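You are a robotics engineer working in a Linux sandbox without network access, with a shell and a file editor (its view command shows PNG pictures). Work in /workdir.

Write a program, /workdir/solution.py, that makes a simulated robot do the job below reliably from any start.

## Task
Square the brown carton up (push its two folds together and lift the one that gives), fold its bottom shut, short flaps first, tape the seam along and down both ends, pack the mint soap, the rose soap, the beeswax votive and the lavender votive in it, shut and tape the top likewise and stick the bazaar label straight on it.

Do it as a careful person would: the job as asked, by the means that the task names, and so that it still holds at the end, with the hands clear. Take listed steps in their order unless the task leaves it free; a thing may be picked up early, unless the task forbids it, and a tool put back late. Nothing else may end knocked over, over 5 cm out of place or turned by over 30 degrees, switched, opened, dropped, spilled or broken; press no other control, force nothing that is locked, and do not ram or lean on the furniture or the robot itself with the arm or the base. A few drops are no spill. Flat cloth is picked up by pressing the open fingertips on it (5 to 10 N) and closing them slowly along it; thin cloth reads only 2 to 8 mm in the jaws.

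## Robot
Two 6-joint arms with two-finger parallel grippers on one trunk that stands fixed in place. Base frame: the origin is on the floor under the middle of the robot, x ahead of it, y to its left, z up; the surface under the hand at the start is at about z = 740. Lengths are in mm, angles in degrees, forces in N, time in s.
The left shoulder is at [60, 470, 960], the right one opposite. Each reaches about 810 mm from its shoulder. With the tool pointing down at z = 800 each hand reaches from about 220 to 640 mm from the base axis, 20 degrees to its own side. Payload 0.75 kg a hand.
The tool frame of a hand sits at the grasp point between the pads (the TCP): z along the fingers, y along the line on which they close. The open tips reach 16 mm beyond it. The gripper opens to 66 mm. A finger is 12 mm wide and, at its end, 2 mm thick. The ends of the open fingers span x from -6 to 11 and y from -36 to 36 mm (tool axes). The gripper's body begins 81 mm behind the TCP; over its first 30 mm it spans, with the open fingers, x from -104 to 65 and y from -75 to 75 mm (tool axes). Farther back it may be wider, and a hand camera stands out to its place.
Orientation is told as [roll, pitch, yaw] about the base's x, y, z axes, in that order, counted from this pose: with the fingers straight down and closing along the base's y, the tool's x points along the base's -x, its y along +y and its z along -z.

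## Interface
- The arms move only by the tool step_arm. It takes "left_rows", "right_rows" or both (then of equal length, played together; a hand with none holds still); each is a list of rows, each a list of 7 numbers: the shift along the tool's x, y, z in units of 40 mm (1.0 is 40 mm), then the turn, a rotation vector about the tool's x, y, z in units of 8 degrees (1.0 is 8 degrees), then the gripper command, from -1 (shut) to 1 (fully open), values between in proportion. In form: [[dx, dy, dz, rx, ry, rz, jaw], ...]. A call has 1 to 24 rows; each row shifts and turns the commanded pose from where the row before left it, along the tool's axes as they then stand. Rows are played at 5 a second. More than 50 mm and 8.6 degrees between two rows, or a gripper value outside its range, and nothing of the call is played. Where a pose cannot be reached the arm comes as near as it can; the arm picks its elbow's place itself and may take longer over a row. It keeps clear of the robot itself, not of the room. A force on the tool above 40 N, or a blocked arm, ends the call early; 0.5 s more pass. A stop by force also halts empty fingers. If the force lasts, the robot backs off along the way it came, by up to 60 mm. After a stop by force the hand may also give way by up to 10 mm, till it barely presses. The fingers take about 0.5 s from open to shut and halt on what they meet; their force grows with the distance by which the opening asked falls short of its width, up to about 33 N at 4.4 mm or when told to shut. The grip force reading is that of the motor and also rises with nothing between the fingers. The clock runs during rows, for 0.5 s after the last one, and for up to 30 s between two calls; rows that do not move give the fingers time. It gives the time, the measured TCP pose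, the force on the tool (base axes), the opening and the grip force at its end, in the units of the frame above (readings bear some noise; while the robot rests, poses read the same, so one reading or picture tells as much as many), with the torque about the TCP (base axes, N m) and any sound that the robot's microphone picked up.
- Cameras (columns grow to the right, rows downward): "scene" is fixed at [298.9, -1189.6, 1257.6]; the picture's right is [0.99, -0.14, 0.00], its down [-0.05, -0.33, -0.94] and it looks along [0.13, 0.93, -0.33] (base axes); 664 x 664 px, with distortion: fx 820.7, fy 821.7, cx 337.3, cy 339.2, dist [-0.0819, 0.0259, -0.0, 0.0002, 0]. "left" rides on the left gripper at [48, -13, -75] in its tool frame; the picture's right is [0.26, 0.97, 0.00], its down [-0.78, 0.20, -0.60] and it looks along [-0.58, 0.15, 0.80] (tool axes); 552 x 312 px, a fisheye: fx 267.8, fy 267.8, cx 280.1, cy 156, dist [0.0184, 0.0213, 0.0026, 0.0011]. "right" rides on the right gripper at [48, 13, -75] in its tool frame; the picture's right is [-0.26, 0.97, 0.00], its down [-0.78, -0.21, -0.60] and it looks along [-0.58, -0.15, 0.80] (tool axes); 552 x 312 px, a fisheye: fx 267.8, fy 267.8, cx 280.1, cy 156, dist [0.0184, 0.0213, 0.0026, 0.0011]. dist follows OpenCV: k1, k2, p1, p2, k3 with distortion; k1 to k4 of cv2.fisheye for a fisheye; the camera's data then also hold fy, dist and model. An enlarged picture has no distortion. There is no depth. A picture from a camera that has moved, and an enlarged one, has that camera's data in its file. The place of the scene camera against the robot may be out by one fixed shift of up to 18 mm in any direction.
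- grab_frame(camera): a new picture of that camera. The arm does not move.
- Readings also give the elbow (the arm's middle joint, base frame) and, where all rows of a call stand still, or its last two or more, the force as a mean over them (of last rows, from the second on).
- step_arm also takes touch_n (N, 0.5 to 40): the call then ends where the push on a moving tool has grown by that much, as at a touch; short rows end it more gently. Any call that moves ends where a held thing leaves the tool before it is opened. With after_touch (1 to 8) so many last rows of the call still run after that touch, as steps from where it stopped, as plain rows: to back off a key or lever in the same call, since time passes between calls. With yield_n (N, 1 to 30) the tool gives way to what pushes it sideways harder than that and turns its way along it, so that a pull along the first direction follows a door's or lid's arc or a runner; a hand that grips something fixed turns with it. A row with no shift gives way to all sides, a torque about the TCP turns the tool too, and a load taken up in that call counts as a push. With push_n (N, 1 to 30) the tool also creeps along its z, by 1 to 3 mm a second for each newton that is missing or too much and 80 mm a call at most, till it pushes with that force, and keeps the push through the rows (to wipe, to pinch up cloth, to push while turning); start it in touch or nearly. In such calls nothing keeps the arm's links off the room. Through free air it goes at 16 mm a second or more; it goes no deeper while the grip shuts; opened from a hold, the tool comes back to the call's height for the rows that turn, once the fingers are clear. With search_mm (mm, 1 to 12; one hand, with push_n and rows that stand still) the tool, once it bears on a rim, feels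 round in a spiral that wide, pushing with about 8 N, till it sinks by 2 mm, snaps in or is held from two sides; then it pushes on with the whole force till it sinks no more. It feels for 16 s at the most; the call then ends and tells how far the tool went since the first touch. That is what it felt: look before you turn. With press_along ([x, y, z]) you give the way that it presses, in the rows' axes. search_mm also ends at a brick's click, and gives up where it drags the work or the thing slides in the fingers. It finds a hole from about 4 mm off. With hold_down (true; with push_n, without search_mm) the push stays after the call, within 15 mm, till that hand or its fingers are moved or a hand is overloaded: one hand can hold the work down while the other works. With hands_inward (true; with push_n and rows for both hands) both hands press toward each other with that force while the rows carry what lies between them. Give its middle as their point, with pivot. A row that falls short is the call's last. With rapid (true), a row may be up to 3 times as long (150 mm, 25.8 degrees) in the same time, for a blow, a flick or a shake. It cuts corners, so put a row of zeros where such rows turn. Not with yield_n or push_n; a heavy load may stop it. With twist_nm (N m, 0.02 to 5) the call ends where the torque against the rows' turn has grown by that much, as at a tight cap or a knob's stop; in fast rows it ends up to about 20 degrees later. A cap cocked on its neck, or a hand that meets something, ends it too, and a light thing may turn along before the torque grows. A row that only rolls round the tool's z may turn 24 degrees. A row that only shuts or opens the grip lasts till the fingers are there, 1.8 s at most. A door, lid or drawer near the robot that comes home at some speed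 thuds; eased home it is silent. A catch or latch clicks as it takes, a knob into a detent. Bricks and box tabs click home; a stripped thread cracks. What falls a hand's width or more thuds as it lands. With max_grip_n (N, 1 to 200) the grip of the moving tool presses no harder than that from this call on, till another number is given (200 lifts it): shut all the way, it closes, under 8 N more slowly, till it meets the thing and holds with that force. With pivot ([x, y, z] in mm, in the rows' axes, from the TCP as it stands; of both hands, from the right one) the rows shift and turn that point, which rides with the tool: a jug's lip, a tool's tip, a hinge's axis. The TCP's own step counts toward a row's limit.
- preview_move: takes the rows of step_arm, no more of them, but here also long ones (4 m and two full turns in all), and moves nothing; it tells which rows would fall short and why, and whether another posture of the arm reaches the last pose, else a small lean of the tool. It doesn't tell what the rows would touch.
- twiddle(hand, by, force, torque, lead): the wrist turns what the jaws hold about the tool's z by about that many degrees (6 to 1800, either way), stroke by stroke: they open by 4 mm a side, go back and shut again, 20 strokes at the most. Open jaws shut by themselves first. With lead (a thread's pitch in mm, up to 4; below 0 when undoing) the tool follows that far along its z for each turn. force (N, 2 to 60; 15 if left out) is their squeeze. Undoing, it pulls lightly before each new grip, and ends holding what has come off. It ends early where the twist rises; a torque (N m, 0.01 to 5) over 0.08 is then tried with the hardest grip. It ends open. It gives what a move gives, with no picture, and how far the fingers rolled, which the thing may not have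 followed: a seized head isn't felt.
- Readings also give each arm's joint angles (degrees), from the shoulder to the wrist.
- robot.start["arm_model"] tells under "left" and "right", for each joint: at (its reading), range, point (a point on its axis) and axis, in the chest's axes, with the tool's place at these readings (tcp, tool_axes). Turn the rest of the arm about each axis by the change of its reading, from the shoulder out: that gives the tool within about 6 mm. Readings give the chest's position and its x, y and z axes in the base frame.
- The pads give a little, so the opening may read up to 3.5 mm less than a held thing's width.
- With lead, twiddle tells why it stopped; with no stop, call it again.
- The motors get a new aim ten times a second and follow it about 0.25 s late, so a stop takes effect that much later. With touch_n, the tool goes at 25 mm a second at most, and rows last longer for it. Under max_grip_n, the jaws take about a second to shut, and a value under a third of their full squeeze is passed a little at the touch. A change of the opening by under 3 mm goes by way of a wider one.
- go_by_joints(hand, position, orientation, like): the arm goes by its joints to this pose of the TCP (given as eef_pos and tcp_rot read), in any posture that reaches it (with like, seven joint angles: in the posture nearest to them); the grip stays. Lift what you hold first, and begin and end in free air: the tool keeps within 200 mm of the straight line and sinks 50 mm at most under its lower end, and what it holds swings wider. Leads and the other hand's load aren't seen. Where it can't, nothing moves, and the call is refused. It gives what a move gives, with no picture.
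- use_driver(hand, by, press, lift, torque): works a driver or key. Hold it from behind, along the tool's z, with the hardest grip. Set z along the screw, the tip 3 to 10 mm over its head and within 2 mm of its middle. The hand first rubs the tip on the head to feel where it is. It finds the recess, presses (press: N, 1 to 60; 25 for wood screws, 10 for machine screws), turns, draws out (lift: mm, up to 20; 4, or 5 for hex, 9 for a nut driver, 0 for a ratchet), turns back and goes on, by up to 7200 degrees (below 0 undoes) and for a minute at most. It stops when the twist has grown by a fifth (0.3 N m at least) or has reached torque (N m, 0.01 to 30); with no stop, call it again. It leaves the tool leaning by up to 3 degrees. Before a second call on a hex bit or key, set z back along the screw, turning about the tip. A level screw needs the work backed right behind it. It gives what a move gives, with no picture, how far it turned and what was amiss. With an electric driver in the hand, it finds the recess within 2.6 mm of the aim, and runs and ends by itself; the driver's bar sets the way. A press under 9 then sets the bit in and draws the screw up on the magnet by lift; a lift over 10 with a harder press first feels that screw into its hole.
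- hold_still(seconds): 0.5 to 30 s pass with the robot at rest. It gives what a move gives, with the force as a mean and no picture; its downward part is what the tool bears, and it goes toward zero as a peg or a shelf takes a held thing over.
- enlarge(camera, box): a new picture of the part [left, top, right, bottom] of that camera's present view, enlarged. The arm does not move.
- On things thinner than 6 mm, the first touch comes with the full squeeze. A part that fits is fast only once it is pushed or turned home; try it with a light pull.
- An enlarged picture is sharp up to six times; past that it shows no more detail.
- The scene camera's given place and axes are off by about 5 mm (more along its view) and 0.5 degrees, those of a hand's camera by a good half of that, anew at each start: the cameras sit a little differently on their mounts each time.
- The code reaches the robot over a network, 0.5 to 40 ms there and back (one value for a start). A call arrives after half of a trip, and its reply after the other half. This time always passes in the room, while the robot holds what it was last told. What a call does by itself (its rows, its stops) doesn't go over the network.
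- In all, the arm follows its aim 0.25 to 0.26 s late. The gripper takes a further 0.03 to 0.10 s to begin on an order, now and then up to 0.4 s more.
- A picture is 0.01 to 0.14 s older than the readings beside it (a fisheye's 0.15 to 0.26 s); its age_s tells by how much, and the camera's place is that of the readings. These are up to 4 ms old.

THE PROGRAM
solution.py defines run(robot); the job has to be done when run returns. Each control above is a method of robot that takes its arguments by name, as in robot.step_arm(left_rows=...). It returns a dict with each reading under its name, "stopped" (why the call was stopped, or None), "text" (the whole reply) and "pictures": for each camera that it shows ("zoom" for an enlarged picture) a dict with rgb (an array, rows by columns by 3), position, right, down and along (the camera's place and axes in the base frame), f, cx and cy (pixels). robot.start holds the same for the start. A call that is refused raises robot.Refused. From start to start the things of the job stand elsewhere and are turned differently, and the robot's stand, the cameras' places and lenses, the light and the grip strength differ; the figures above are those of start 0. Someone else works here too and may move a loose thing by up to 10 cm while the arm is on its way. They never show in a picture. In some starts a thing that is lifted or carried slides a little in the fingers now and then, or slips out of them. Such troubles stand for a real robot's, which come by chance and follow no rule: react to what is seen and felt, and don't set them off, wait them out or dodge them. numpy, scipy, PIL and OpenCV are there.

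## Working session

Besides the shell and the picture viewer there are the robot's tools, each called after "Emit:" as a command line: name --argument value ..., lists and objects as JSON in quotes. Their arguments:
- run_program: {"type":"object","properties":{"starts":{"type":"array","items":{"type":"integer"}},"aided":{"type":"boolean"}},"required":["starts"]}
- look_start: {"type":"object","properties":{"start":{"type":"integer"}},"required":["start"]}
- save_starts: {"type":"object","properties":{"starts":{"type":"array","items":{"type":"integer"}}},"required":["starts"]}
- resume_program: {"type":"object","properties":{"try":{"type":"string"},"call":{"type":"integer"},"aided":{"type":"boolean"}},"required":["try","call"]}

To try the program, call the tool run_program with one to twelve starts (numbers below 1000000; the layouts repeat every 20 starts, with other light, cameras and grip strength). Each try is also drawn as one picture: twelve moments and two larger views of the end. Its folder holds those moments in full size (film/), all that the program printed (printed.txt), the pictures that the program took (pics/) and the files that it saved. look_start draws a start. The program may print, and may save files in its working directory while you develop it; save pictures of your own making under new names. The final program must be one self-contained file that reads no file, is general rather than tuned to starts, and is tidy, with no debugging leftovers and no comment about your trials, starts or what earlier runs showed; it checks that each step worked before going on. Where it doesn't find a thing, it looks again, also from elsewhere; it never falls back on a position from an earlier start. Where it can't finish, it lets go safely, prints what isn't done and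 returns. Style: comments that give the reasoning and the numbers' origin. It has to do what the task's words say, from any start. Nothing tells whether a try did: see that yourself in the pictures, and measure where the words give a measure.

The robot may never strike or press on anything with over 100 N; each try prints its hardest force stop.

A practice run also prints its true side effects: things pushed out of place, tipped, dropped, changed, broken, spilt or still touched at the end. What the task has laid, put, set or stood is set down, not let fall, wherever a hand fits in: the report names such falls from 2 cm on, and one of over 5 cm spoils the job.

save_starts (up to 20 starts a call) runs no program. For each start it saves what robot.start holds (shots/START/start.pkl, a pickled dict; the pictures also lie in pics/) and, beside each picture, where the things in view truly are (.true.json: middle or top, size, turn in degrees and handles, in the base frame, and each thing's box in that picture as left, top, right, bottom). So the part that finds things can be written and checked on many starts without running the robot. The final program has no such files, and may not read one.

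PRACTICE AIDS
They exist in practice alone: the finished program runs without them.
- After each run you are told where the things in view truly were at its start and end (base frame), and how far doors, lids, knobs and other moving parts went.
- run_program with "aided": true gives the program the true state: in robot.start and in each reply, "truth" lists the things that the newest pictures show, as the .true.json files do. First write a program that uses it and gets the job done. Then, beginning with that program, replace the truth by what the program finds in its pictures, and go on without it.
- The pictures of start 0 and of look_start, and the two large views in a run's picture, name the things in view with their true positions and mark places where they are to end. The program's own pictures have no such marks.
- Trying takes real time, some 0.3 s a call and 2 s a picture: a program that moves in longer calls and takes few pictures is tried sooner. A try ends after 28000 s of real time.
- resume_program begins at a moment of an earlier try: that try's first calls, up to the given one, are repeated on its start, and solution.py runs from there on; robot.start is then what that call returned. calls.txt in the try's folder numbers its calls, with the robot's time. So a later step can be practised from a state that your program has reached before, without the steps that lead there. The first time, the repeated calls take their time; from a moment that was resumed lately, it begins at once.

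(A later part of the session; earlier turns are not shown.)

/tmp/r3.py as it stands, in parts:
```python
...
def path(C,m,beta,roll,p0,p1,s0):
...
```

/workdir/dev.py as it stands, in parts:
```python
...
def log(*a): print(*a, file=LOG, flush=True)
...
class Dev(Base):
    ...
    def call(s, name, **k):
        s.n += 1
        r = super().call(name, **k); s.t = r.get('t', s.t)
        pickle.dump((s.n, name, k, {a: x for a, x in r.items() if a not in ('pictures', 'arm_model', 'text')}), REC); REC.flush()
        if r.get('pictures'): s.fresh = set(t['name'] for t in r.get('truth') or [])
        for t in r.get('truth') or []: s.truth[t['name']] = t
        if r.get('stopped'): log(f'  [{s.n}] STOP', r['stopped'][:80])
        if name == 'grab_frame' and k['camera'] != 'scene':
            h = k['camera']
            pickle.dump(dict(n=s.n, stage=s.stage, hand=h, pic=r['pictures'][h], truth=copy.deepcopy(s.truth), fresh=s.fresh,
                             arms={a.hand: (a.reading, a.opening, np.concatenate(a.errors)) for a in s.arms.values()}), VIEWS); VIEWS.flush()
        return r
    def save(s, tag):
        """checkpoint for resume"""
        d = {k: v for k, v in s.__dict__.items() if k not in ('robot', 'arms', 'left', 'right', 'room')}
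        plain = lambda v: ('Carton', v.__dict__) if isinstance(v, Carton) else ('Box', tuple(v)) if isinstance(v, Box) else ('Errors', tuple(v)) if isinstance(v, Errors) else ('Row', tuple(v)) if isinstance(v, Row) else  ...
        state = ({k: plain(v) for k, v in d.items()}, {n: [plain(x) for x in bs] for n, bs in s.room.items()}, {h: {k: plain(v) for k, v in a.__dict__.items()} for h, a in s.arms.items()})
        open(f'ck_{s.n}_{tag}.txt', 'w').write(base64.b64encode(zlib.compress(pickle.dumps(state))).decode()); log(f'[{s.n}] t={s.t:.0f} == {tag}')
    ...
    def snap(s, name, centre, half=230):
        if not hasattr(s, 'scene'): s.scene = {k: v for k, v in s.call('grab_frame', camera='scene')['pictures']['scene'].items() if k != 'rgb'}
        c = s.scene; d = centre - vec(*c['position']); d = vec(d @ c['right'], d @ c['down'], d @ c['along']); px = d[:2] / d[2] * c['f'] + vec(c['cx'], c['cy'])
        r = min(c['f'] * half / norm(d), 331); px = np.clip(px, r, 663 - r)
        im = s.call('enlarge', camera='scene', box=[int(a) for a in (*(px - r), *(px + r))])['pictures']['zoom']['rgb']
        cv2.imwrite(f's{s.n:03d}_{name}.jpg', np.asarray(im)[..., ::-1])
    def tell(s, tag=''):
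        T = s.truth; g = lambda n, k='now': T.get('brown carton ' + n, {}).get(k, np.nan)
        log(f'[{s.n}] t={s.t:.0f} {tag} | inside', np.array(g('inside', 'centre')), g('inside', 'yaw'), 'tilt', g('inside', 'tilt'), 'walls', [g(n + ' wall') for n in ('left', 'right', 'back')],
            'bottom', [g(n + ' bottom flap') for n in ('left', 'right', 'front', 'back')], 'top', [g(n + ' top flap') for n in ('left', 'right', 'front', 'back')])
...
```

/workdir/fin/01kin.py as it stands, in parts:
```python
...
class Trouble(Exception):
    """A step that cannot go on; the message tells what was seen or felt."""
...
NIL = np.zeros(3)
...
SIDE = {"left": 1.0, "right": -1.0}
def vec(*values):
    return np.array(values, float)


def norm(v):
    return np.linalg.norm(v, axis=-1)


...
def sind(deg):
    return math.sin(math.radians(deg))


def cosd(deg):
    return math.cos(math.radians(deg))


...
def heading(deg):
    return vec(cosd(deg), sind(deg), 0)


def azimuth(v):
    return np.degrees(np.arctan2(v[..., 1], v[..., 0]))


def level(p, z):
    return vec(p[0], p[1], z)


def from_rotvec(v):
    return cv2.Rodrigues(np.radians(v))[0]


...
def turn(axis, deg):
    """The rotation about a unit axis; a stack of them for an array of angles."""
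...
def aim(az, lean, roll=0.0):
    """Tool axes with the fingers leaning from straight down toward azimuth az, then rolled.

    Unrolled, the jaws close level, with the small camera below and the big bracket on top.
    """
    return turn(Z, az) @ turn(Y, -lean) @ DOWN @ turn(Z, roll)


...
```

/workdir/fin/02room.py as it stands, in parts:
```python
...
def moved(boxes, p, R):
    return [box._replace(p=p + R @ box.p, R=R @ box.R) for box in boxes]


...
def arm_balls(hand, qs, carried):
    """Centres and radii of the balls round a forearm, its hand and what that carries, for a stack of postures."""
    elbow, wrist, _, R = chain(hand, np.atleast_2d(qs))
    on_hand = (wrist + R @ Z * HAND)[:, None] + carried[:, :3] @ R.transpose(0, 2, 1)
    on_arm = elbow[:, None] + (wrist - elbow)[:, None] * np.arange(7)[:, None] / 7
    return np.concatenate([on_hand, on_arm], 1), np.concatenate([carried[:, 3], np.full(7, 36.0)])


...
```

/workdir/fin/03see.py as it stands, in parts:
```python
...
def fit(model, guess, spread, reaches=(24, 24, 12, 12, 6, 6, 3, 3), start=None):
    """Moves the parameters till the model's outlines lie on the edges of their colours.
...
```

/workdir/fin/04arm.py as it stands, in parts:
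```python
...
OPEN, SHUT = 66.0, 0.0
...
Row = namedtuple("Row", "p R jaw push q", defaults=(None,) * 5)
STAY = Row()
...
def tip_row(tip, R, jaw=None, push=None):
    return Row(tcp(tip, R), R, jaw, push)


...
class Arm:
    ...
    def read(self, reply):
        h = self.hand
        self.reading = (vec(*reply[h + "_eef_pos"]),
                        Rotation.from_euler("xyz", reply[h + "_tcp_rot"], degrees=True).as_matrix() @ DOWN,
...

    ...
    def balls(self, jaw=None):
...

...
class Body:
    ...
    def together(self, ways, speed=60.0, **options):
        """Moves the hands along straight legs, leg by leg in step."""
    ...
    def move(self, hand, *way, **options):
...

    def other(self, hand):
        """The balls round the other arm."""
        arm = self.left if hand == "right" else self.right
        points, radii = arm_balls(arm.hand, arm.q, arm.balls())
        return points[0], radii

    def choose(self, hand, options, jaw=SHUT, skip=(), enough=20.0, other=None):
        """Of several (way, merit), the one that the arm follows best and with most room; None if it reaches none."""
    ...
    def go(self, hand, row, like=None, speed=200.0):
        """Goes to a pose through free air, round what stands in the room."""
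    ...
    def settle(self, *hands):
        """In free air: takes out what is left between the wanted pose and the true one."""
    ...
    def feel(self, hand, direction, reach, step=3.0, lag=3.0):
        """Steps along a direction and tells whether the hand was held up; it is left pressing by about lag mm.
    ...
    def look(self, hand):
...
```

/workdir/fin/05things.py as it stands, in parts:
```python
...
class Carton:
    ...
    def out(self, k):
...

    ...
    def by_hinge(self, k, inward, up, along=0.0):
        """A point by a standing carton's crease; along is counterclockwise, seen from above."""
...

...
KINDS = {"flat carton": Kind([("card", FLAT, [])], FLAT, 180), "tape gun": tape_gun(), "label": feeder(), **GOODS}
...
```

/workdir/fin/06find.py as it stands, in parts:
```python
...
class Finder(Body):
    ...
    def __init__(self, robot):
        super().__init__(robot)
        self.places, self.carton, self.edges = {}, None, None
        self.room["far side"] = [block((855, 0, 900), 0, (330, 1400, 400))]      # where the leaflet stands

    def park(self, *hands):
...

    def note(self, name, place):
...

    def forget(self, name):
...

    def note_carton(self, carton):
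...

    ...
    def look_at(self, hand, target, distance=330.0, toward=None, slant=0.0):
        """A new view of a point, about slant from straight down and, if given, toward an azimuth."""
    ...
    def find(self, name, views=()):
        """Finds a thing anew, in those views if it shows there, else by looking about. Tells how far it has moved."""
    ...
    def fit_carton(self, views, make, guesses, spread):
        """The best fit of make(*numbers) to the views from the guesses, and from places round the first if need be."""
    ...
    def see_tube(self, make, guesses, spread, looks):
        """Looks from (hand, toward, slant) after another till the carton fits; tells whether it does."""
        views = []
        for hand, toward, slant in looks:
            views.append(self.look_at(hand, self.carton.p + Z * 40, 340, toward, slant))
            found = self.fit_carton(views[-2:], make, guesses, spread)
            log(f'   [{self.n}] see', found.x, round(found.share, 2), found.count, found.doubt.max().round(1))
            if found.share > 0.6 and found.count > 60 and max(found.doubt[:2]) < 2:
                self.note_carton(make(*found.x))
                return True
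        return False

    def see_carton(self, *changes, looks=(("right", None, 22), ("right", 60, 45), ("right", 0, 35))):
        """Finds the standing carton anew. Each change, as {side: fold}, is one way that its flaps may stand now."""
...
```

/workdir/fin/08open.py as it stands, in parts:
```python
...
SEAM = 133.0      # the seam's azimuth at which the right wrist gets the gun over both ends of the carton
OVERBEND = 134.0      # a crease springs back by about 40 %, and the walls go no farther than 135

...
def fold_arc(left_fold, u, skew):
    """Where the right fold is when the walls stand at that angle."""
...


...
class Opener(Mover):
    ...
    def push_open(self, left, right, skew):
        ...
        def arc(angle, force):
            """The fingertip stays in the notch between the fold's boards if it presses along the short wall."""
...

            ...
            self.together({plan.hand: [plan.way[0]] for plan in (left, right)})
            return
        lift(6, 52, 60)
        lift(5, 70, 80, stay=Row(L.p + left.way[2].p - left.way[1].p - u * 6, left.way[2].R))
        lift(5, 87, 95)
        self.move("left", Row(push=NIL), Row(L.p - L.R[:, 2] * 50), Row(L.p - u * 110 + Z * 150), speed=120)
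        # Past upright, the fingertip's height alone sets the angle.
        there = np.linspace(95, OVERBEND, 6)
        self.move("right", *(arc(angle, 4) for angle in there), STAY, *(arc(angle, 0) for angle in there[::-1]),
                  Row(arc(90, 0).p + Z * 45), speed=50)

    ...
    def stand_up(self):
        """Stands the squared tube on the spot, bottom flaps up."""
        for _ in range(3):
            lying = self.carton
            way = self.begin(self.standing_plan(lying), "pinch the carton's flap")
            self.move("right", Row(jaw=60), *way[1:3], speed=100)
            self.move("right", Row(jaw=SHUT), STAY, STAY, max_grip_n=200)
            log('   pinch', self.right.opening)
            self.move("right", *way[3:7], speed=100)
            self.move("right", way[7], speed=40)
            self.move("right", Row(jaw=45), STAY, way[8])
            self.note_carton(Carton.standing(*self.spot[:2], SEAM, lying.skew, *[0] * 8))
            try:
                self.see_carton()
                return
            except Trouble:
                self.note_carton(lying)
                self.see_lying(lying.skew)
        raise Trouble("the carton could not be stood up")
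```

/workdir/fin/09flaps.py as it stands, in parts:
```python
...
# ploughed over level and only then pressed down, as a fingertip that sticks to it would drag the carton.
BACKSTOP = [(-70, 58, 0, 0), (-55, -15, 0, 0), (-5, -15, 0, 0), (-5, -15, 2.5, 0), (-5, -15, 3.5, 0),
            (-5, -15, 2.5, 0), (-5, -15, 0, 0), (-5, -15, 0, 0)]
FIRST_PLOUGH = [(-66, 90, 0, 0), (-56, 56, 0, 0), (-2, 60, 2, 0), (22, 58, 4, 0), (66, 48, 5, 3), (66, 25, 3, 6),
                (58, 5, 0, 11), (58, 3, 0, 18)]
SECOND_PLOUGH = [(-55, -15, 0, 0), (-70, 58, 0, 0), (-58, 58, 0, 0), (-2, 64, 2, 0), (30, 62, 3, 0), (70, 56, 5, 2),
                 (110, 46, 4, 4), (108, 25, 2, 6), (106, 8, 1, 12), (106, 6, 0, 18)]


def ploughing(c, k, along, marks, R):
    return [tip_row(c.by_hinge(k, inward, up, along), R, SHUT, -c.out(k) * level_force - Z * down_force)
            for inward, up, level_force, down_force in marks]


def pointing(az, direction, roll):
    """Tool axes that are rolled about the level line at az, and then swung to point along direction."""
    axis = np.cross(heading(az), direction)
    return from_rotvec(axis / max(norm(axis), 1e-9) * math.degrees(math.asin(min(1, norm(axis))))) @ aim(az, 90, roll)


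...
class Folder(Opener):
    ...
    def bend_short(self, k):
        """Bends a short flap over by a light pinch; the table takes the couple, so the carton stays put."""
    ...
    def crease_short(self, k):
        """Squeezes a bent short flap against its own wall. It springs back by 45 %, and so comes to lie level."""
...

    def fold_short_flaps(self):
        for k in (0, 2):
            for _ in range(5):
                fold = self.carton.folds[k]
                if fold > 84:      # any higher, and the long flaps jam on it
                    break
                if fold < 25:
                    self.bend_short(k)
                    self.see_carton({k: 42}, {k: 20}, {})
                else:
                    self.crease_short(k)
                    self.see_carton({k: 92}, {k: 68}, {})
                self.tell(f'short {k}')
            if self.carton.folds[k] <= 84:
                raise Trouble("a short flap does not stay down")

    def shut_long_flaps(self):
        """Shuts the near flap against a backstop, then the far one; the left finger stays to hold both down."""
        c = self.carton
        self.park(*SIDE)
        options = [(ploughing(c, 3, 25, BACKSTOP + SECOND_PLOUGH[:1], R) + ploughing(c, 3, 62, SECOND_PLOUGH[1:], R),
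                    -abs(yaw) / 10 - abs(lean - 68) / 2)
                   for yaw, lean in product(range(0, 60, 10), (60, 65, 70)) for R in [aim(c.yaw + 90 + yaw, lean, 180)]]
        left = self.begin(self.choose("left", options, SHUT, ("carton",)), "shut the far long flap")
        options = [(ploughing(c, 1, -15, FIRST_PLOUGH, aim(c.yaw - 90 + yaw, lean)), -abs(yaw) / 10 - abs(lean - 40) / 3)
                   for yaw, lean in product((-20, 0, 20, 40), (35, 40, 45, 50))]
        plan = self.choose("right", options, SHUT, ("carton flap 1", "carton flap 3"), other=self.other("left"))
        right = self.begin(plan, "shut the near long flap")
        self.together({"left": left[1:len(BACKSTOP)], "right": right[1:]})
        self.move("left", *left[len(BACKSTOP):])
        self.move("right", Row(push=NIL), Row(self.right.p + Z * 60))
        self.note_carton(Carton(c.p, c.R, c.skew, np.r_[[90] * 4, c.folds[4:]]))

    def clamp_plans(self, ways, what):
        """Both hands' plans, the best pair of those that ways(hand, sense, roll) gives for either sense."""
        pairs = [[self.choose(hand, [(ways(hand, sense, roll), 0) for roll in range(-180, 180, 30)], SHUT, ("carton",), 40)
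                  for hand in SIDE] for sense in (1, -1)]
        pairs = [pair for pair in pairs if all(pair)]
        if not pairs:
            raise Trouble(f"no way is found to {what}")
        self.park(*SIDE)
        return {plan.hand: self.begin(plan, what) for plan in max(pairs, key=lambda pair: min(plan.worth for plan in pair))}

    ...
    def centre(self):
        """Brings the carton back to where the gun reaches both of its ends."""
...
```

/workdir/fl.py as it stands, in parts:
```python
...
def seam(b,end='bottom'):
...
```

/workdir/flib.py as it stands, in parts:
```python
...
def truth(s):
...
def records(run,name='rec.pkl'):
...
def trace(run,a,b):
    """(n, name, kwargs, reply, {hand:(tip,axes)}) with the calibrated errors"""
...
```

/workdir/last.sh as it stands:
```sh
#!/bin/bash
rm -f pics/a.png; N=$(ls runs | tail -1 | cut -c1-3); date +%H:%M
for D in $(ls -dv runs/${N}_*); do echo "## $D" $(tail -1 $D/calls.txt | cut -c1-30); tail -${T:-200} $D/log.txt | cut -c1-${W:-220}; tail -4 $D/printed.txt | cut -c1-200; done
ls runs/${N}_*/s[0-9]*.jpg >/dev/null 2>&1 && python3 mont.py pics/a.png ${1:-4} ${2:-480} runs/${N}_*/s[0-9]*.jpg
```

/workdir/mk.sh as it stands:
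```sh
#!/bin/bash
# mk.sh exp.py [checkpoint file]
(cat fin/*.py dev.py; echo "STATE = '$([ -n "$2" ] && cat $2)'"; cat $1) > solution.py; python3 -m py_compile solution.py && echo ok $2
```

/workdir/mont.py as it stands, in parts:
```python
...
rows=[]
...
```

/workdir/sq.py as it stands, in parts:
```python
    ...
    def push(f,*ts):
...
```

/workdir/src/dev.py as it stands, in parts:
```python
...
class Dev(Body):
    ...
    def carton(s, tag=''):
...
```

View /workdir/pics/a.png

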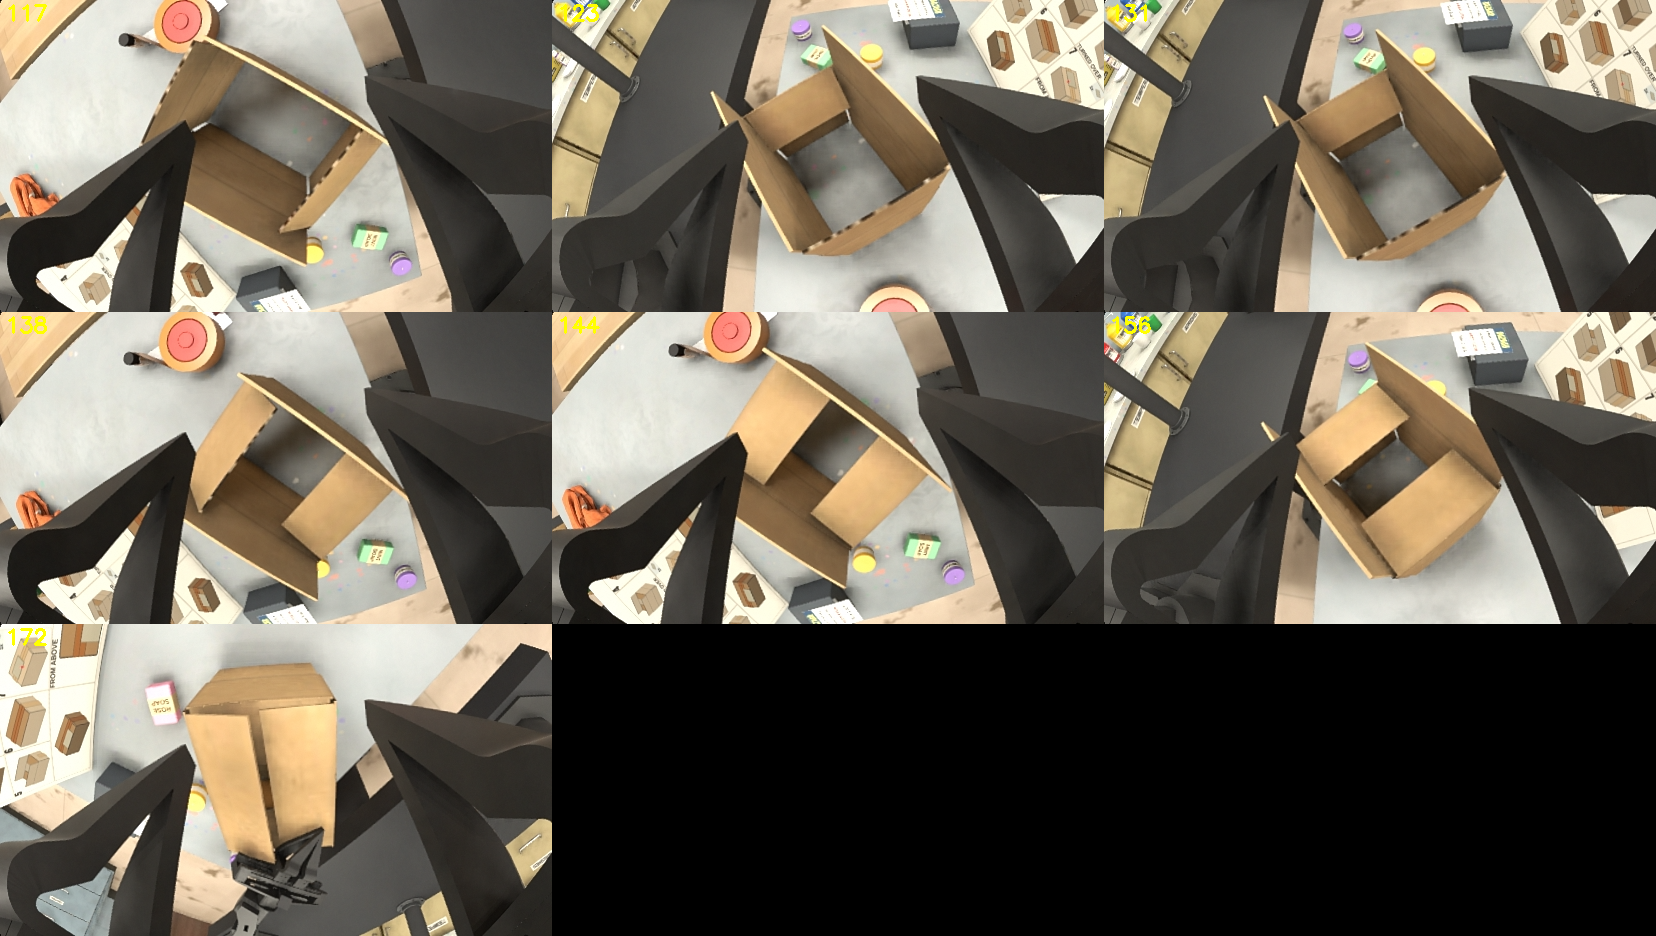

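```bash
cd /workdir && cat > /tmp/a1.py <<'E'
import sys; sys.path.insert(0,'/workdir')
from flib import *
u=heading(-98.2); f=vec(403.4,-29.4,743.4)
for n,name,k,r,o in trace('070_start1',70,89):
    T={t['name']:t for t in r.get('truth') or []}
    w=T.get('brown carton left wall',{})
    print(n,name,len(k.get('left_rows',[])),len(k.get('right_rows',[])),[ (h, np.array([(o[h][0]-f)@u,(o[h][0]-f)[2]]),r[h+'_opening']) for h in SIDE],w.get('now'),w.get('max'),r['right_wrist_force'])
print(fold_arc(NIL,X,134),fold_arc(NIL,X,121))
E
python3 /tmp/a1.py; cat sq.py | tail -30 | cut -c1-260
```

```text
71 step_arm 9 9 [('left', array([ 5. , -1.2]), 2.0), ('right', array([401.1,  -0.3]), 12.5)] 2.0 None [-13.5, -2.1, 24.1]
72 step_arm 1 0 [('left', array([ 4.7, -1.3]), 1.8), ('right', array([401. ,  -0.1]), 12.4)] 2.0 None [-14.5, -2.6, 25.8]
73 step_arm 0 1 [('left', array([ 4.7, -1.3]), 1.8), ('right', array([400.8,   0.3]), 13.0)] 2.0 None [-6.5, -2.2, 6.7]
74 step_arm 0 1 [('left', array([ 4.5, -1.1]), 1.6), ('right', array([390.4,   1.2]), 13.6)] 2.0 None [-0.4, 0.0, -1.2]
75 step_arm 0 1 [('left', array([ 4.5, -1.1]), 1.9), ('right', array([386. ,   1.4]), 13.5)] 2.0 None [-1.4, -2.8, 1.9]
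76 step_arm 0 1 [('left', array([ 3.6, -1.1]), 1.4), ('right', array([384.8,   1.2]), 13.0)] 2.0 None [-2.4, -7.9, 2.7]
77 step_arm 3 3 [('left', array([ 3.3, -0.7]), 1.1), ('right', array([382.8,  20.6]), 12.4)] 2.4 None [3.1, -8.1, -7.4]
78 step_arm 3 3 [('left', array([ 4.4, -0.2]), 0.1), ('right', array([379.6,  31.4]), 11.7)] 13.6 None [2.3, -14.7, -5.2]
79 step_arm 4 4 [('left', array([ 3.5, -0.6]), 0.5), ('right', array([364.8,  69.4]), 12.3)] 29.2 None [-1.7, -11.1, -2.3]
80 step_arm 4 4 [('left', array([ 2.2, -0.9]), 1.0), ('right', array([341.7, 100.5]), 12.9)] 44.1 None [-1.8, -8.0, -0.8]
81 step_arm 4 4 [('left', array([ 1.3, -1.1]), 0.6), ('right', array([310.1, 125.3]), 13.2)] 59.4 None [-1.6, -6.3, 0.3]
82 step_arm 6 6 [('left', array([-1. , -0.9]), 1.4), ('right', array([258.9, 143.3]), 14.0)] 80.3 None [-6.7, -5.8, 11.2]
83 step_arm 4 4 [('left', array([-7.4, -0.6]), 2.0), ('right', array([215.4, 145.3]), 14.1)] 96.9 None [-7.6, -6.3, 12.4]
84 step_arm 10 0 [('left', array([-105.1,  155.2]), 2.0), ('right', array([213.1, 145.1]), 14.4)] 96.9 None [-3.5, -2.8, 9.7]
85 step_arm 0 24 [('left', array([-105.5,  155.9]), 2.0), ('right', array([150.2, 125.7]), 13.8)] 121.4 None [6.6, 6.9, -2.2]
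86 step_arm 0 14 [('left', array([-105.7,  156.4]), 2.0), ('right', array([221.1, 188.1]), 13.7)] 76.8 None [0.9, 0.2, -6.0]
87 step_arm 12 0 [('left', array([-301.9,  291.6]), 2.0), ('right', array([221.7, 189. ]), 13.7)] 76.6 None [2.1, 1.4, -5.0]
88 step_arm 0 16 [('left', array([-302.5,  291.5]), 2.0), ('right', array([263.4, 271.4]), 65.8)] 76.6 None [4.8, 6.1, 1.9]
[115.8   0.  107.9] [142.7   0.  128.6]
    _,q,roll=min(opts,key=lambda a:a[0]); W=way(roll)
    b.world(); b.room['carton']=block((part(b,'back wall')+b.truth['brown carton']['centre'])/2,az,(250,251,157))
    b.move('left',(L.p+Z*100+Y*60,))
    b.go('right',*W[0],jaw=60,like=q); b.move('right',W[1],W[2],speed=100); b.look()
    b.move('right',(None,None,0),(None,),(None,)); b.show('pinch',['right']); b.look(); b.carton()
    b.move('right',W[3],speed=80); b.look(); b.carton()
    b.move('right',W[4],W[5],speed=100); b.look(); b.carton()
    b.move('right',W[6],speed=100); b.look(); b.carton()
    b.move('right',W[7],speed=40); b.look(); b.carton(); b.show('down',['right'])
    b.move('right',(None,None,40),(None,),(G+Z*40,)); b.snap('stands',G-Z*100,260); b.carton()
    for n in ('left wall','right wall','front wall','back wall'):
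        if 'brown carton '+n in b.truth: log(n,part(b,n))

def carton_truth(b,rim):
    b.look(); b.world()
    T=b.truth; f=np.array(T['brown carton']['centre']); bk=part(b,'back wall')
    c=Carton((f+bk)/2,wrap(T['brown carton']['yaw']-150,180)+150,rim); b.room.update(c.boxes()); log('carton',c.p,c.yaw); return c
def fold_pair(b,c,sides,top,r=50):
    plan={}
    for hand,k in sides.items():
        tips=[c.on_flap(k,c.folds[k],r)+c.out(k)*22+Z*40,c.on_flap(k,c.folds[k],r)+c.out(k)*22]+[c.on_flap(k,a,r) for a in np.linspace(c.folds[k],top,7)]
        ways=[([(tcp(t,R),R) for t in tips],-abs(d)/10) for d in (-80,-60,-40,-20,0,20,40,60,80) for lean in (15,30,45) for roll in (0,90,-90,180) for R in [aim(azimuth(-c.out(k))+d,lean,roll)]]
        # the pushed flap must be met by the tip only
        plan[hand]=pick(b,hand,ways,skip=(f'carton flap {k}',))
        R=plan[hand][2][0][1]; log(hand,plan[hand][:2],plan[hand][3],'az',azimuth(R[:,2]),'lean',math.degrees(math.acos(-R[2,2])))
    for hand,(_,_,poses,q) in plan.items(): b.go(hand,*poses[0],jaw=0,like=q)
    P={h:plan[h][2] for h in plan}; M=c.p+Z*c.rim
    for i,j in ((1,2),(2,5),(5,7),(7,9)):
        b.move_both(P['left'][i:j],P['right'][i:j],speed=60); b.snap('f',M,200); b.carton(); b.show()
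    b.move_both([(b.left.p+Z*60,)],[(b.right.p+Z*60,)],speed=60); b.snap('up',M,200); b.carton()
```

```bash
cd /workdir && python3 - <<'E'
import re
def sub(f,a,b):
    s=open(f).read(); assert s.count(a)==1,(f,a,s.count(a)); open(f,'w').write(s.replace(a,b))
# overbend
sub('fin/08open.py','OVERBEND = 134.0      # a crease springs back by about 40 %, and the walls go no farther than 135','OVERBEND = 139.0      # a crease springs back by about 40 %, so the walls are pressed to their stop at 135')
sub('fin/08open.py','for angle in there), STAY, *(arc(angle, 0)','for angle in there), STAY, STAY, *(arc(angle, 0)')
sub('fin/08open.py',"            log('   pinch', self.right.opening)\n","")
# looks may be views in hand
sub('fin/06find.py','''        """Looks from (hand, toward, slant) after another till the carton fits; tells whether it does."""
        views = []
        for hand, toward, slant in looks:
            views.append(self.look_at(hand, self.carton.p + Z * 40, 340, toward, slant))
            found = self.fit_carton(views[-2:], make, guesses, spread)
            log(f'   [{self.n}] see', found.x, round(found.share, 2), found.count, found.doubt.max().round(1))
''','''        """Takes one look after another till the carton fits; tells whether it does.

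        A look is (hand, toward, slant), or just (hand,) for one from where that hand is.
        """
        views = []
        for hand, *way in looks:
            views.append(self.look_at(hand, self.carton.p + Z * 40, 340, *way) if way else self.look(hand))
            found = self.fit_carton(views[-2:], make, guesses, spread)
''')
sub('fin/06find.py','''                self.note_carton(make(*found.x))
                return True
        return False
''','''                self.note_carton(make(*found.x))
                self.views = views
                return True
        return False
''')
sub('fin/06find.py','self.places, self.carton, self.edges = {}, None, None','self.places, self.carton, self.edges, self.views = {}, None, None, []')
sub('fin/04arm.py','''    def other(self, hand):
''','''    def steer(self, hand, way, across):
        """Follows a way against a load: what the tool is off along across at one row is made up from the next on."""
        slack = 0.0
        for row in way:
            self.move(hand, row._replace(p=row.p + across * slack))
            slack = np.clip(slack + 0.8 * (row.p - self.arms[hand].at) @ across, -22, 22)

    def other(self, hand):
''')
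s=open('fin/09flaps.py').read()
a=s.index('BACKSTOP = '); b=s.index('def pointing')
s=s[:a]+'''BACKSTOP = [(-70, 58, 0, 0), (-55, -15, 0, 0), (-5, -15, 0, 0), (-5, -15, 2.5, 0), (-5, -15, 3.5, 0),
            (-5, -15, 2.5, 0), (-5, -15, 0, 0), (-5, -15, 0, 0)]
NEAR_PLOUGH = [(-66, 90, 0, 0), (-56, 56, 0, 0), (-2, 60, 2, 0), (22, 58, 4, 0), (66, 48, 5, 3), (66, 25, 3, 6),
               (58, 5, 0, 11), (58, 3, 0, 18)]
FAR_PLOUGH = [(-90, 60, 0, 0), (-40, 60, 0, 0), (-2, 62, 1, 0), (24, 60, 2, 1), (40, 54, 3, 2), (50, 46, 3, 3),
              (55, 36, 3, 4), (57, 25, 2, 6), (57, 14, 1, 7), (57, 5, 0, 11), (57, 3, 0, 20)]
STRADDLE = 38.0      # across the seam, between the two fingertips that hold both long flaps down


def ploughing(c, k, along, marks, R, jaw=SHUT):
    """With open jaws, it is the rear fingertip that follows the marks."""
    ahead = R[:, 1] * np.sign(-c.out(k) @ R[:, 1]) * jaw / 2
    return [tip_row(c.by_hinge(k, inward, up, along) + ahead, R, jaw, -c.out(k) * level_force - Z * down_force)
            for inward, up, level_force, down_force in marks]


'''+s[b:]
a=s.index('    def fold_short_flaps'); b=s.index('    def clamp_plans')
s=s[:a]+'''    def fold_short_flaps(self):
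        for k in (0, 2):
            for _ in range(5):
                fold = self.carton.folds[k]
                if fold > 84:      # any higher, and the long flaps jam on it
                    break
                if fold < 25:
                    self.bend_short(k)
                    self.see_carton({k: 42}, {k: 20}, {})
                else:
                    self.crease_short(k)
                    self.see_carton({k: 92}, {k: 68}, {k: 150}, {k: 92, 2 - k: 92}, {})
            if self.carton.folds[k] <= 84:
                raise Trouble("a short flap does not stay down")

    def shut_near_flap(self):
        """The right finger ploughs the near long flap over and holds it, while the left one backs the carton."""
        c = self.carton
        self.park(*SIDE)
        options = [(ploughing(c, 3, 25, BACKSTOP, aim(c.yaw + 90 + yaw, lean, 180)), -abs(yaw) / 10 - abs(lean - 68) / 2)
                   for yaw, lean in product(range(0, 60, 10), (60, 65, 70))]
        left = self.begin(self.choose("left", options, SHUT, ("carton",)), "back the carton")
        options = [(ploughing(c, 1, -15, NEAR_PLOUGH, aim(c.yaw - 90 + yaw, lean)), -abs(yaw) / 10 - abs(lean - 40) / 3)
                   for yaw, lean in product((-20, 0, 20, 40), (35, 40, 45, 50))]
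        plan = self.choose("right", options, SHUT, ("carton flap 1", "carton flap 3"), other=self.other("left"))
        self.together({"left": left[1:], "right": self.begin(plan, "shut the near long flap")[1:]})
        self.move("left", *left[1::-1], speed=100)

    def shut_far_flap(self):
        """The left hand ploughs the far long flap over and ends with a fingertip on either side of the seam."""
        c = self.carton
        options = [(ploughing(c, 3, 45, FAR_PLOUGH, aim(c.yaw + 90 + yaw, lean, 180), STRADDLE / sind(yaw)),
                    -abs(yaw - 55) / 5 - abs(lean - 60) / 3) for yaw, lean in product(range(45, 80, 10), range(45, 70, 5))]
        way = self.begin(self.choose("left", options, 55, ("carton",), other=self.other("left")), "shut the far long flap")
        self.steer("left", way[1:], c.out(3))
        self.move("right", Row(push=NIL), Row(self.right.p + Z * 60))

    def shut_long_flaps(self):
        """Shuts both long flaps; the left hand stays to hold them down."""
        for _ in range(3):
            self.centre()
            self.shut_near_flap()
            if self.see_carton({1: 90}, {1: 45}, looks=(("left", -60, 40), ("left", -30, 25))).folds[1] > 78:
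                self.shut_far_flap()
                folds = self.see_carton({3: 90}, {3: 65}, {1: 65, 3: 90}, looks=END_LOOKS).folds
                if min(folds[1], folds[3]) > 82:
                    return
            self.let_up(*SIDE)
            self.park("left")
            self.see_carton({1: 45, 3: 45}, {1: 45}, {1: 20, 3: 20})
        raise Trouble("the long flaps could not be shut")

    def let_up(self, *hands):
        for hand in hands:
            if self.arms[hand].push.any():
                self.move(hand, Row(push=NIL), Row(self.arms[hand].p + Z * 70), speed=80)

'''+s[b:]
s=s.replace('''def ploughing(c''','''END_LOOKS = ("right", SEAM, 55), ("right", 90, 40), ("right", 40, 30)


def ploughing(c''').replace("down\n\n\nEND_LOOKS","down\nEND_LOOKS")
open('fin/09flaps.py','w').write(s)
s=open('dev.py').read()
s=s.replace("if k not in ('robot', 'arms', 'left', 'right', 'room')","if k not in ('robot', 'arms', 'left', 'right', 'room', 'views')")
s=s.replace('''    def save(s, tag):''','''    def fit_carton(s, *a):
        f = super().fit_carton(*a); log(f'   [{s.n}] see', f.x.round()[:8], round(f.share, 2), f.count); return f
    def begin(s, plan, what):
        if plan:
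            z = plan.way[0].R[:, 2]; log(f'   [{s.n}] {plan.hand} {what}: gap {plan.gap:.0f} worth {plan.worth:.0f} az {azimuth(z):.0f} lean {np.degrees(np.arccos(-z[2])):.0f}')
        return super().begin(plan, what)
    def save(s, tag):''')
s=s.replace("        if r.get('stopped'):","        if r.get('heard'): log(f'  [{s.n}] heard', r['heard'])\n        if r.get('stopped'):")
open('dev.py','w').write(s)
E
cat > fin/10tape.py <<'E'


# ---------------------------------------------------------------- taping

GUN_Z = 769.0      # the middle of the lying gun, about which the next two points are given
GRIP, ROLLER = vec(-48, -17.3, -5), vec(141.5, -50.5, 0)
GUN_LEAN, GUN_DROOP = 42.0, 11.0      # lifted, the gun sinks between the pads till its handle meets the palm
GUN_SAG = vec(0, -0.35, -0.2, 0, 0, 0)
GUN_BALLS = np.array([(36, 9, 0, 58), (135, -45, 0, 32), (95, -25, 0, 32), (-140, -17, 0, 20), (-100, -17, 0, 20)], float)

# The roller's way as (along the seam, above the top, the gun's tilt, forces along and down); its radius is 12.
# Tape sticks only to a wall that the roller meets first, and the blade clears the far corner only from -60 on.
STRIP_START = [(-150, 20, 15), (-145, -45, 15), (-124, -45, 15), (-124, -45, 15, 7), (-124, -45, 15, 7), (-124, -10, 12, 7)]
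STRIP_MIDDLE = [(-50, 5, -8, 1, 4), (0, 5, -15, 1, 4), (50, 5, -35, 1, 3), (100, 6, -60, 1, 2)]
STRIP_END = [(124, -5, -60, -6), (124, -20, -60, -6), (124, -48, -60, -6), (150, -48, -60), (160, 30, -52), (140, 60, -40)]


def gun_way(place):
    """The right hand's way to the lying gun's handle, from behind, and up with it."""
    p, R = level(place, GUN_Z) + turn(Z, place[2]) @ GRIP, aim(place[2], GUN_LEAN, 180)
    return [Row(p - R[:, 2] * 70 + Z * 30, R, 50), Row(p - R[:, 2] * 40, R), Row(p, R), Row(p + Z * 75, R)]


def gun_in_hand(x):
    """The gun's middle and axes in the tool's frame, from the grip's place on it and the tool's turns against it."""
    axes = (from_rotvec(vec(x[4], 0, x[5])) @ aim(0, x[3], 180)).T
    return -axes @ x[:3], axes


class Taper(Folder):
    """Works the tape gun with the right hand."""

    def __init__(self, robot):
        super().__init__(robot)
        self.gun, self.gun_place = gun_in_hand(vec(*GRIP, GUN_LEAN + GUN_DROOP, 0, 0)), None

    def see_gun_in_hand(self):
        """Measures how the gun sits in the fingers; tells whether it is there."""
        arm, view = self.right, self.look("right")

        def model(x):
            p, R = gun_in_hand(x)
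            p, R = arm.at + arm.axes @ (p - R @ Z * GUN_Z), arm.axes @ R
            return [(view, colour, moved(boxes, p, R), moved(screens, p, R)) for colour, boxes, screens in KINDS["tape gun"].parts]

        found = fit(model, (*GRIP, GUN_LEAN + GUN_DROOP, 0, 0), (8, 1, 4, 6, 2, 2))
        self.gun_fit = found
        self.gun = p, R = gun_in_hand(found.x)
        arm.load = np.column_stack([p + GUN_BALLS[:, :3] @ R.T, GUN_BALLS[:, 3]])
        return 16 < arm.opening < 28 and found.count > 20

    def take_gun(self):
        for _ in range(4):
            self.find("tape gun")
            place = self.places["tape gun"]
            self.begin(self.choose("right", [(gun_way(place), 0)], 50, ("tape gun",)), "grip the tape gun")
            if self.find("tape gun", [self.look("right")]) > 12 or norm(self.right.p - gun_way(place)[0].p) > 1:
                continue
            way = gun_way(self.places["tape gun"])
            self.move("right", way[1], speed=80)
            self.settle("right")
            self.move("right", way[2], speed=80)
            self.move("right", Row(jaw=SHUT), STAY, STAY, STAY, max_grip_n=200)
            if 16 < self.right.opening < 28:      # the handle is 22 thick
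                self.right.bias = self.right.bias + GUN_SAG
                if not self.move("right", way[3], STAY, speed=80, may_stop=True) and self.see_gun_in_hand():
                    self.gun_place = self.places["tape gun"] if self.gun_place is None else self.gun_place
                    self.forget("tape gun")
                    return
                self.move("right", way[2])
                self.drop_gun()
            self.move("right", Row(jaw=50), STAY, *way[1::-1])
        raise Trouble("the tape gun could not be taken")

    def drop_gun(self):
        self.right.bias, self.right.load = self.right.bias - GUN_SAG, np.zeros((0, 4))

    def put_gun(self):
        """Lays the gun where it was. Its nose lands first, and it turns level between the pads."""
        p, R = self.gun
        grip = -R.T @ p
        way = gun_way(self.gun_place + level(turn(Z, self.gun_place[2]) @ (grip - GRIP), 0))
        down = way[2].p + Z * (grip - GRIP)[2]
        self.begin(self.choose("right", [([way[3], way[2]], 0)], 22), "lay the tape gun down")
        self.move("right", Row(down + Z * 9), speed=60)
        self.feel("right", -Z, 21, lag=2)
        self.move("right", Row(jaw=50), STAY, STAY)
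        self.drop_gun()
        self.move("right", Row(self.right.p + Z * 6), *way[1::-1], speed=80)
        self.note("tape gun", self.gun_place)
        self.find("tape gun", [self.look("right")])

    def rolling(self, along, up, tilt, push_along=0.0, push_down=0.0):
        """The tool's pose for a mark of the roller's way."""
        e, (p, R) = self.carton.out(1) @ turn(Z, 90), self.gun
        nose, back = e * sind(tilt) - Z * cosd(tilt), -e * cosd(tilt) - Z * sind(tilt)
        axes = np.column_stack([nose, back, np.cross(nose, back)]) @ R.T
        return Row(self.carton.top + e * along + Z * up - axes @ (p + R @ ROLLER), axes, SHUT, e * push_along - Z * push_down)

    def roll(self, *marks, speed=50.0):
        """Takes the roller through the marks, and gives its place as (along, across, up)."""
        for a, b in zip([self.mark] + list(marks), marks):
            # The gun turns about its roller, which straight legs of the tool follow only if they are short.
            a, b = (np.pad(vec(*mark), (0, 5 - len(mark))) for mark in (a, b))
            self.legs += [self.rolling(*mark) for mark in np.linspace(a, b, int(abs(a[2] - b[2]) / 6) + 2)[1:]]
        self.move("right", *self.legs, speed=speed)
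        self.mark, self.legs = marks[-1], []
        p, R = self.gun
        return (self.right.at + self.right.axes @ (p + R @ ROLLER) - self.carton.top) @ self.carton.R

    def holding_plan(self, strip):
        """The left hand's way to press the carton down behind the roller, clear of the gun at the far wall."""
        c = self.carton
        points, radii = arm_balls("right", strip.qs[-len(strip.qs) // 3::2], self.right.balls(22))
        other = points.reshape(-1, 3), np.tile(radii, len(points))
        options = []
        for along, yaw, lean, roll in product((35, 15, -5), range(0, 60, 10), (45, 55, 65), (180, 0)):
            marks = [(-20, 60, 0, 0), (58, 25, 0, 0), (58, 3, 0, 0), (58, 3, 0, 13)]
            options.append((ploughing(c, 3, along, marks, aim(c.yaw + 90 + yaw, lean, roll)), along / 10))
        return self.choose("left", options, SHUT, ("carton",), other=other)

    def lay_strip(self):
        """Lays tape from the near end wall over the seam and down the far one, while the left hand holds the carton."""
        marks = STRIP_START + STRIP_MIDDLE + STRIP_END
        plan = self.choose("right", [([self.rolling(*mark) for mark in marks], 0)], 22, ("carton",))
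        self.begin(plan, "run the tape gun over the carton")
        hold = self.holding_plan(plan)
        if hold is None or not self.see_gun_in_hand():
            raise Trouble("the tape cannot be laid")
        self.heard, self.mark, self.legs = "", STRIP_START[0], []
        self.roll(STRIP_START[1], speed=80)
        self.settle("right")
        self.roll(*STRIP_START[2:-1])
        wall = self.roll(STRIP_START[-1], speed=30)[0]
        # Pressed on the wall, the roller jumps forward as it tops the corner; so it never loses touch.
        for up in range(-6, 25, 3):
            along = self.roll((-124, up, 10, 7))[0]
            if along > wall + 15:
                break
        self.roll((along, up, 8, 1), (along + 6, 5, 5, 1, 4), (along + 8, 5, 5, 1, 4), speed=25)
        self.roll(*STRIP_MIDDLE[:2])
        self.move("left", Row(push=NIL), Row(self.left.p + Z * 30), speed=80)
        self.go("left", hold.way[0], hold.qs[0])
        top = self.roll(*STRIP_MIDDLE[2:])[2]
        self.move("left", *hold.way[1:], STAY)
        for along in range(108, 150, 4):
            if self.roll((along, 6, -60, 1, 2))[2] < top - 5:
                break
        self.roll((along, -3, -60, -2), *STRIP_END[:2], speed=15)
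        self.roll(*STRIP_END[2:4], speed=30)
        self.roll(*STRIP_END[4:])
        self.move("left", Row(push=NIL), *hold.way[1::-1], speed=80)
E
cat >> dev.py <<'E'
def guninfo(b, tag=''):
    t = b.truth['red tape gun']; a = b.right; p, R = b.gun; f = getattr(b, 'gun_fit', None)
    log(f'[{b.n}] gun', tag, 'fresh', 'red tape gun' in b.fresh, 'true in tool', a.axes.T @ (vec(*t['centre']) - a.at), 'fit', p, f and (f.x, round(f.share, 2), f.count), 'o', a.opening)
    log('     ', {k: v for k, v in t.items() if k not in ('name', 'box')})
E
cat > exp.py <<'E'
@guarded
def run(b):
    b.stage='long'
    b.shut_long_flaps(); b.tell('shut'); b.snap('long',b.carton.p+Z*30,200); b.save('shut'); b.stage='gun'
    b.take_gun(); guninfo(b); del b.gun_fit; b.save('gun')
E
./mk.sh exp.py runs/070_start1/ck_156_centred.txt
```

```text
ok runs/070_start1/ck_156_centred.txt
```

Emit:
resume_program --try "070_start1" --call 156 --aided true

```text
start 1: the program ran to its end; ended at 338 s after 7 calls; force stops 2, the hardest at 45 N; side effects: none; picture: runs/071_start1/film.png
truly, at the start (base frame, mm): brown carton middle [381.0, -147.0, 742.0], turned -97.0 degrees; mint soap middle [339.0, 46.0, 753.0], turned 58.0 degrees; brown carton inside top [337.0, -141.0, 818.0], turned -97.0 degrees; rose soap middle [600.0, -125.0, 753.0], turned 38.0 degrees; beeswax votive middle [461.0, 15.0, 758.0], turned 168.0 degrees; lavender votive middle [427.0, 91.0, 758.0], turned 20.0 degrees; bazaar label middle [571.0, 117.0, 815.0], turned -86.0 degrees; brown carton left wall middle [385.0, -112.0, 748.0], turned to 2.0 degrees (shut 90.0, open 0.0); brown carton back wall middle [363.0, -296.0, 751.0], turned to 178.0 degrees (shut 90.0, open 0.0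); brown carton front bottom flap middle [293.0, -136.0, 742.0], turned to 0.0 degrees (shut 90.0, open 0.0); brown carton left bottom flap middle [301.0, -102.0, 748.0], turned to 0.0 degrees (shut 90.0, open 0.0); brown carton front top flap middle [469.0, -158.0, 742.0], turned to 0.0 degrees (shut 90.0, open 0.0); brown carton left top flap middle [470.0, -122.0, 748.0], turned to 0.0 degrees (shut 90.0, open 0.0); brown carton back bottom flap middle [274.0, -285.0, 751.0], turned to 0.0 degrees (shut 90.0, open 0.0); brown carton back top flap middle [451.0, -307.0, 751.0], turned to 0.0 degrees (shut 90.0, open 0.0); label feeder middle [597.0, 119.0, 777.0], turned -86.0 degrees
truly, at the end (base frame, mm): brown carton middle [430.0, -322.0, 866.0], turned -51.0 degrees; mint soap middle [339.0, 48.0, 753.0], turned 58.0 degrees; brown carton inside top [489.0, -274.0, 911.0], turned -51.0 degrees; rose soap middle [600.0, -125.0, 753.0], turned 38.0 degrees; beeswax votive middle [463.0, 26.0, 758.0], turned 164.0 degrees; lavender votive middle [291.0, 147.0, 758.0], turned -11.0 degrees; bazaar label middle [571.0, 117.0, 815.0], turned -86.0 degrees; brown carton front bottom flap middle [430.0, -322.0, 955.0], turned to 1.4 degrees (shut 90.0, open 0.0); brown carton right bottom flap middle [561.0, -363.0, 951.0], turned to -0.1 degrees (shut 90.0, open 0.0); label feeder middle [597.0, 119.0, 777.0], turned -86.0 degrees; brown carton left bottom flap middle [428.0, -199.0, 949.0], turned to 20.2 degrees (shut 90.0, open 0.0); brown carton left wall middle [420.0, -189.0, 866.0], turned to 88.2 degrees (shut 90.0, open 0.0); brown carton front top flap middle [426.0, -325.0, 778.0], turned to -7.1 degrees (shut 90.0, open 0.0); brown carton right wall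 middle [561.0, -363.0, 866.0], turned to 88.2 degrees (shut 90.0, open 0.0); brown carton back bottom flap middle [552.0, -229.0, 955.0], turned to -0.9 degrees (shut 90.0, open 0.0); red tape gun middle [463.0, -498.0, 769.0], turned 14.0 degrees
truly, parts that move: brown carton left wall turns from 90 (shut) to 0 (open) degrees: 2 at the start, 2 to 121.4 on the way, 88.2 at the end; brown carton back wall turns from 90 (shut) to 0 (open) degrees: 178 at the start, 58.6 to 178 on the way, 91.8 at the end; brown carton front bottom flap turns from 90 (shut) to 0 (open) degrees: 0 at the start, -12 to 2.7 on the way, 1.4 at the end; brown carton left bottom flap turns from 90 (shut) to 0 (open) degrees: 0 at the start, -0.5 to 50.8 on the way, 20.2 at the end; brown carton front top flap turns from 90 (shut) to 0 (open) degrees: 0 at the start, -16.9 to 1.5 on the way, -7.1 at the end; brown carton left top flap turns from 90 (shut) to 0 (open) degrees: 0 at the start, 0 to 0 on the way, 0 at the end; brown carton back bottom flap turns from 90 (shut) to 0 (open) degrees: 0 at the start, -7.9 to 0 on the way, -0.9 at the end; brown carton back top flap turns from 90 (shut) to 0 (open) degrees: 0 at the start, -0.4 to 4.3 on the way, -0.4 at the end
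```

```bash
cd /workdir && ./last.sh 2 600
```

```text
23:22
## runs/071_start1 163 338.4 s enlarge
   [158] left back the carton: gap 31 worth 12 az -88 lean 70
[162] TROUBLE long the left arm stays short of [494. -65. 980.]
```

```bash
cd /workdir && cat > /tmp/a1.py <<'E'
import sys; sys.path.insert(0,'/workdir')
from flib import *
for n,name,k,r in records('071_start1'):
    print(n,name,len(k.get('left_rows',[])),r.get('left_eef_pos'),r.get('left_joint angles'),r.get('left_wrist_force'),r.get('right_eef_pos'),r.get('stopped'))
for n,name,k,r in records('070_start1'):
    if 154<n<161: print(n,name,len(k.get('left_rows',[])),r.get('left_eef_pos'),r.get('left_joint angles'),r.get('left_wrist_force'),r.get('right_eef_pos'),r.get('stopped'))
E
python3 /tmp/a1.py; sed -n '40,170p' runs/071_start1/calls.txt | cut -c1-110 | awk 'NR%6==0'; cat runs/071_start1/printed.txt | head
```

```text
157 step_arm 0 [451.0, 222.0, 1016.0] [30.4, 14.5, 0.0, 79.9, -175.2, -76.8, 134.3] [5.2, -3.3, -1.8] [295.4, -496.6, 1095.6] None
158 step_arm 0 [451.0, 222.0, 1016.2] [30.4, 14.5, 0.0, 79.9, -175.2, -76.8, 134.3] [5.3, -3.2, -1.3] [314.8, -448.2, 1047.6] None
159 step_arm 24 [461.4, 76.9, 1017.7] [35.6, 35.2, 0.0, 50.2, -154.5, -84.2, 175.2] [-10.8, 8.2, -3.9] [314.5, -447.8, 1047.0] None
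160 step_arm 3 [461.7, 76.5, 1017.5] [35.6, 35.3, 0.0, 50.2, -154.5, -84.1, 175.2] [-7.9, 6.1, -1.0] [314.5, -447.8, 1046.9] None
161 step_arm 22 [462.1, 74.4, 1017.4] [35.6, 35.3, 0.0, 50.4, -153.9, -83.4, 175.2] [2.9, -2.7, 3.4] [314.5, -447.8, 1046.8] None
162 step_arm 22 [461.1, 73.3, 1016.5] [35.6, 35.3, 0.0, 50.7, -153.3, -83.3, 175.4] [-3.8, 3.3, 1.3] [314.4, -447.8, 1046.7] None
163 enlarge 0 None None None None None
155 step_arm 0 [314.7, 294.9, 1048.1] [35.8, -14.5, 0.0, 108.2, -2.0, 78.5, -24.0] [5.6, -4.7, 0.5] [455.1, -276.3, 1127.5] None
156 grab_frame 0 None None None None None
157 step_arm 0 [314.3, 295.6, 1048.0] [35.7, -14.6, 0.0, 108.3, -2.0, 78.5, -24.0] [5.0, -2.9, -0.1] [313.3, -447.8, 1053.9] None
158 step_arm 24 [473.0, -57.5, 974.5] [40.1, 43.9, 0.0, 59.5, 65.7, 49.0, 78.0] [-11.1, 9.1, 0.6] [312.8, -448.2, 1053.5] None
159 step_arm 3 [485.2, -72.7, 960.9] [40.5, 48.3, 0.0, 56.1, 71.1, 46.5, 85.7] [-5.6, 6.0, 1.4] [312.7, -448.1, 1053.8] None
160 step_arm 1 [485.2, -73.3, 964.6] [40.5, 48.3, 0.0, 55.4, 70.5, 46.9, 86.6] [-3.7, 2.6, -2.2] [312.6, -448.2, 1053.7] None
45 105.2 s step_arm
51 111.1 s step_arm
57 117.8 s step_arm
63 123.2 s step_arm
69 134.0 s grab_frame
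75 139.6 s step_arm
81 146.8 s step_arm
87 164.2 s step_arm
93 176.4 s step_arm
99 188.5 s grab_frame
105 201.9 s step_arm
111 219.6 s step_arm
117 233.3 s grab_frame
123 250.5 s grab_frame
129 265.8 s step_arm
135 286.1 s step_arm
141 299.3 s step_arm
147 308.8 s step_arm
153 320.0 s step_arm
159 336.1 s step_arm
```

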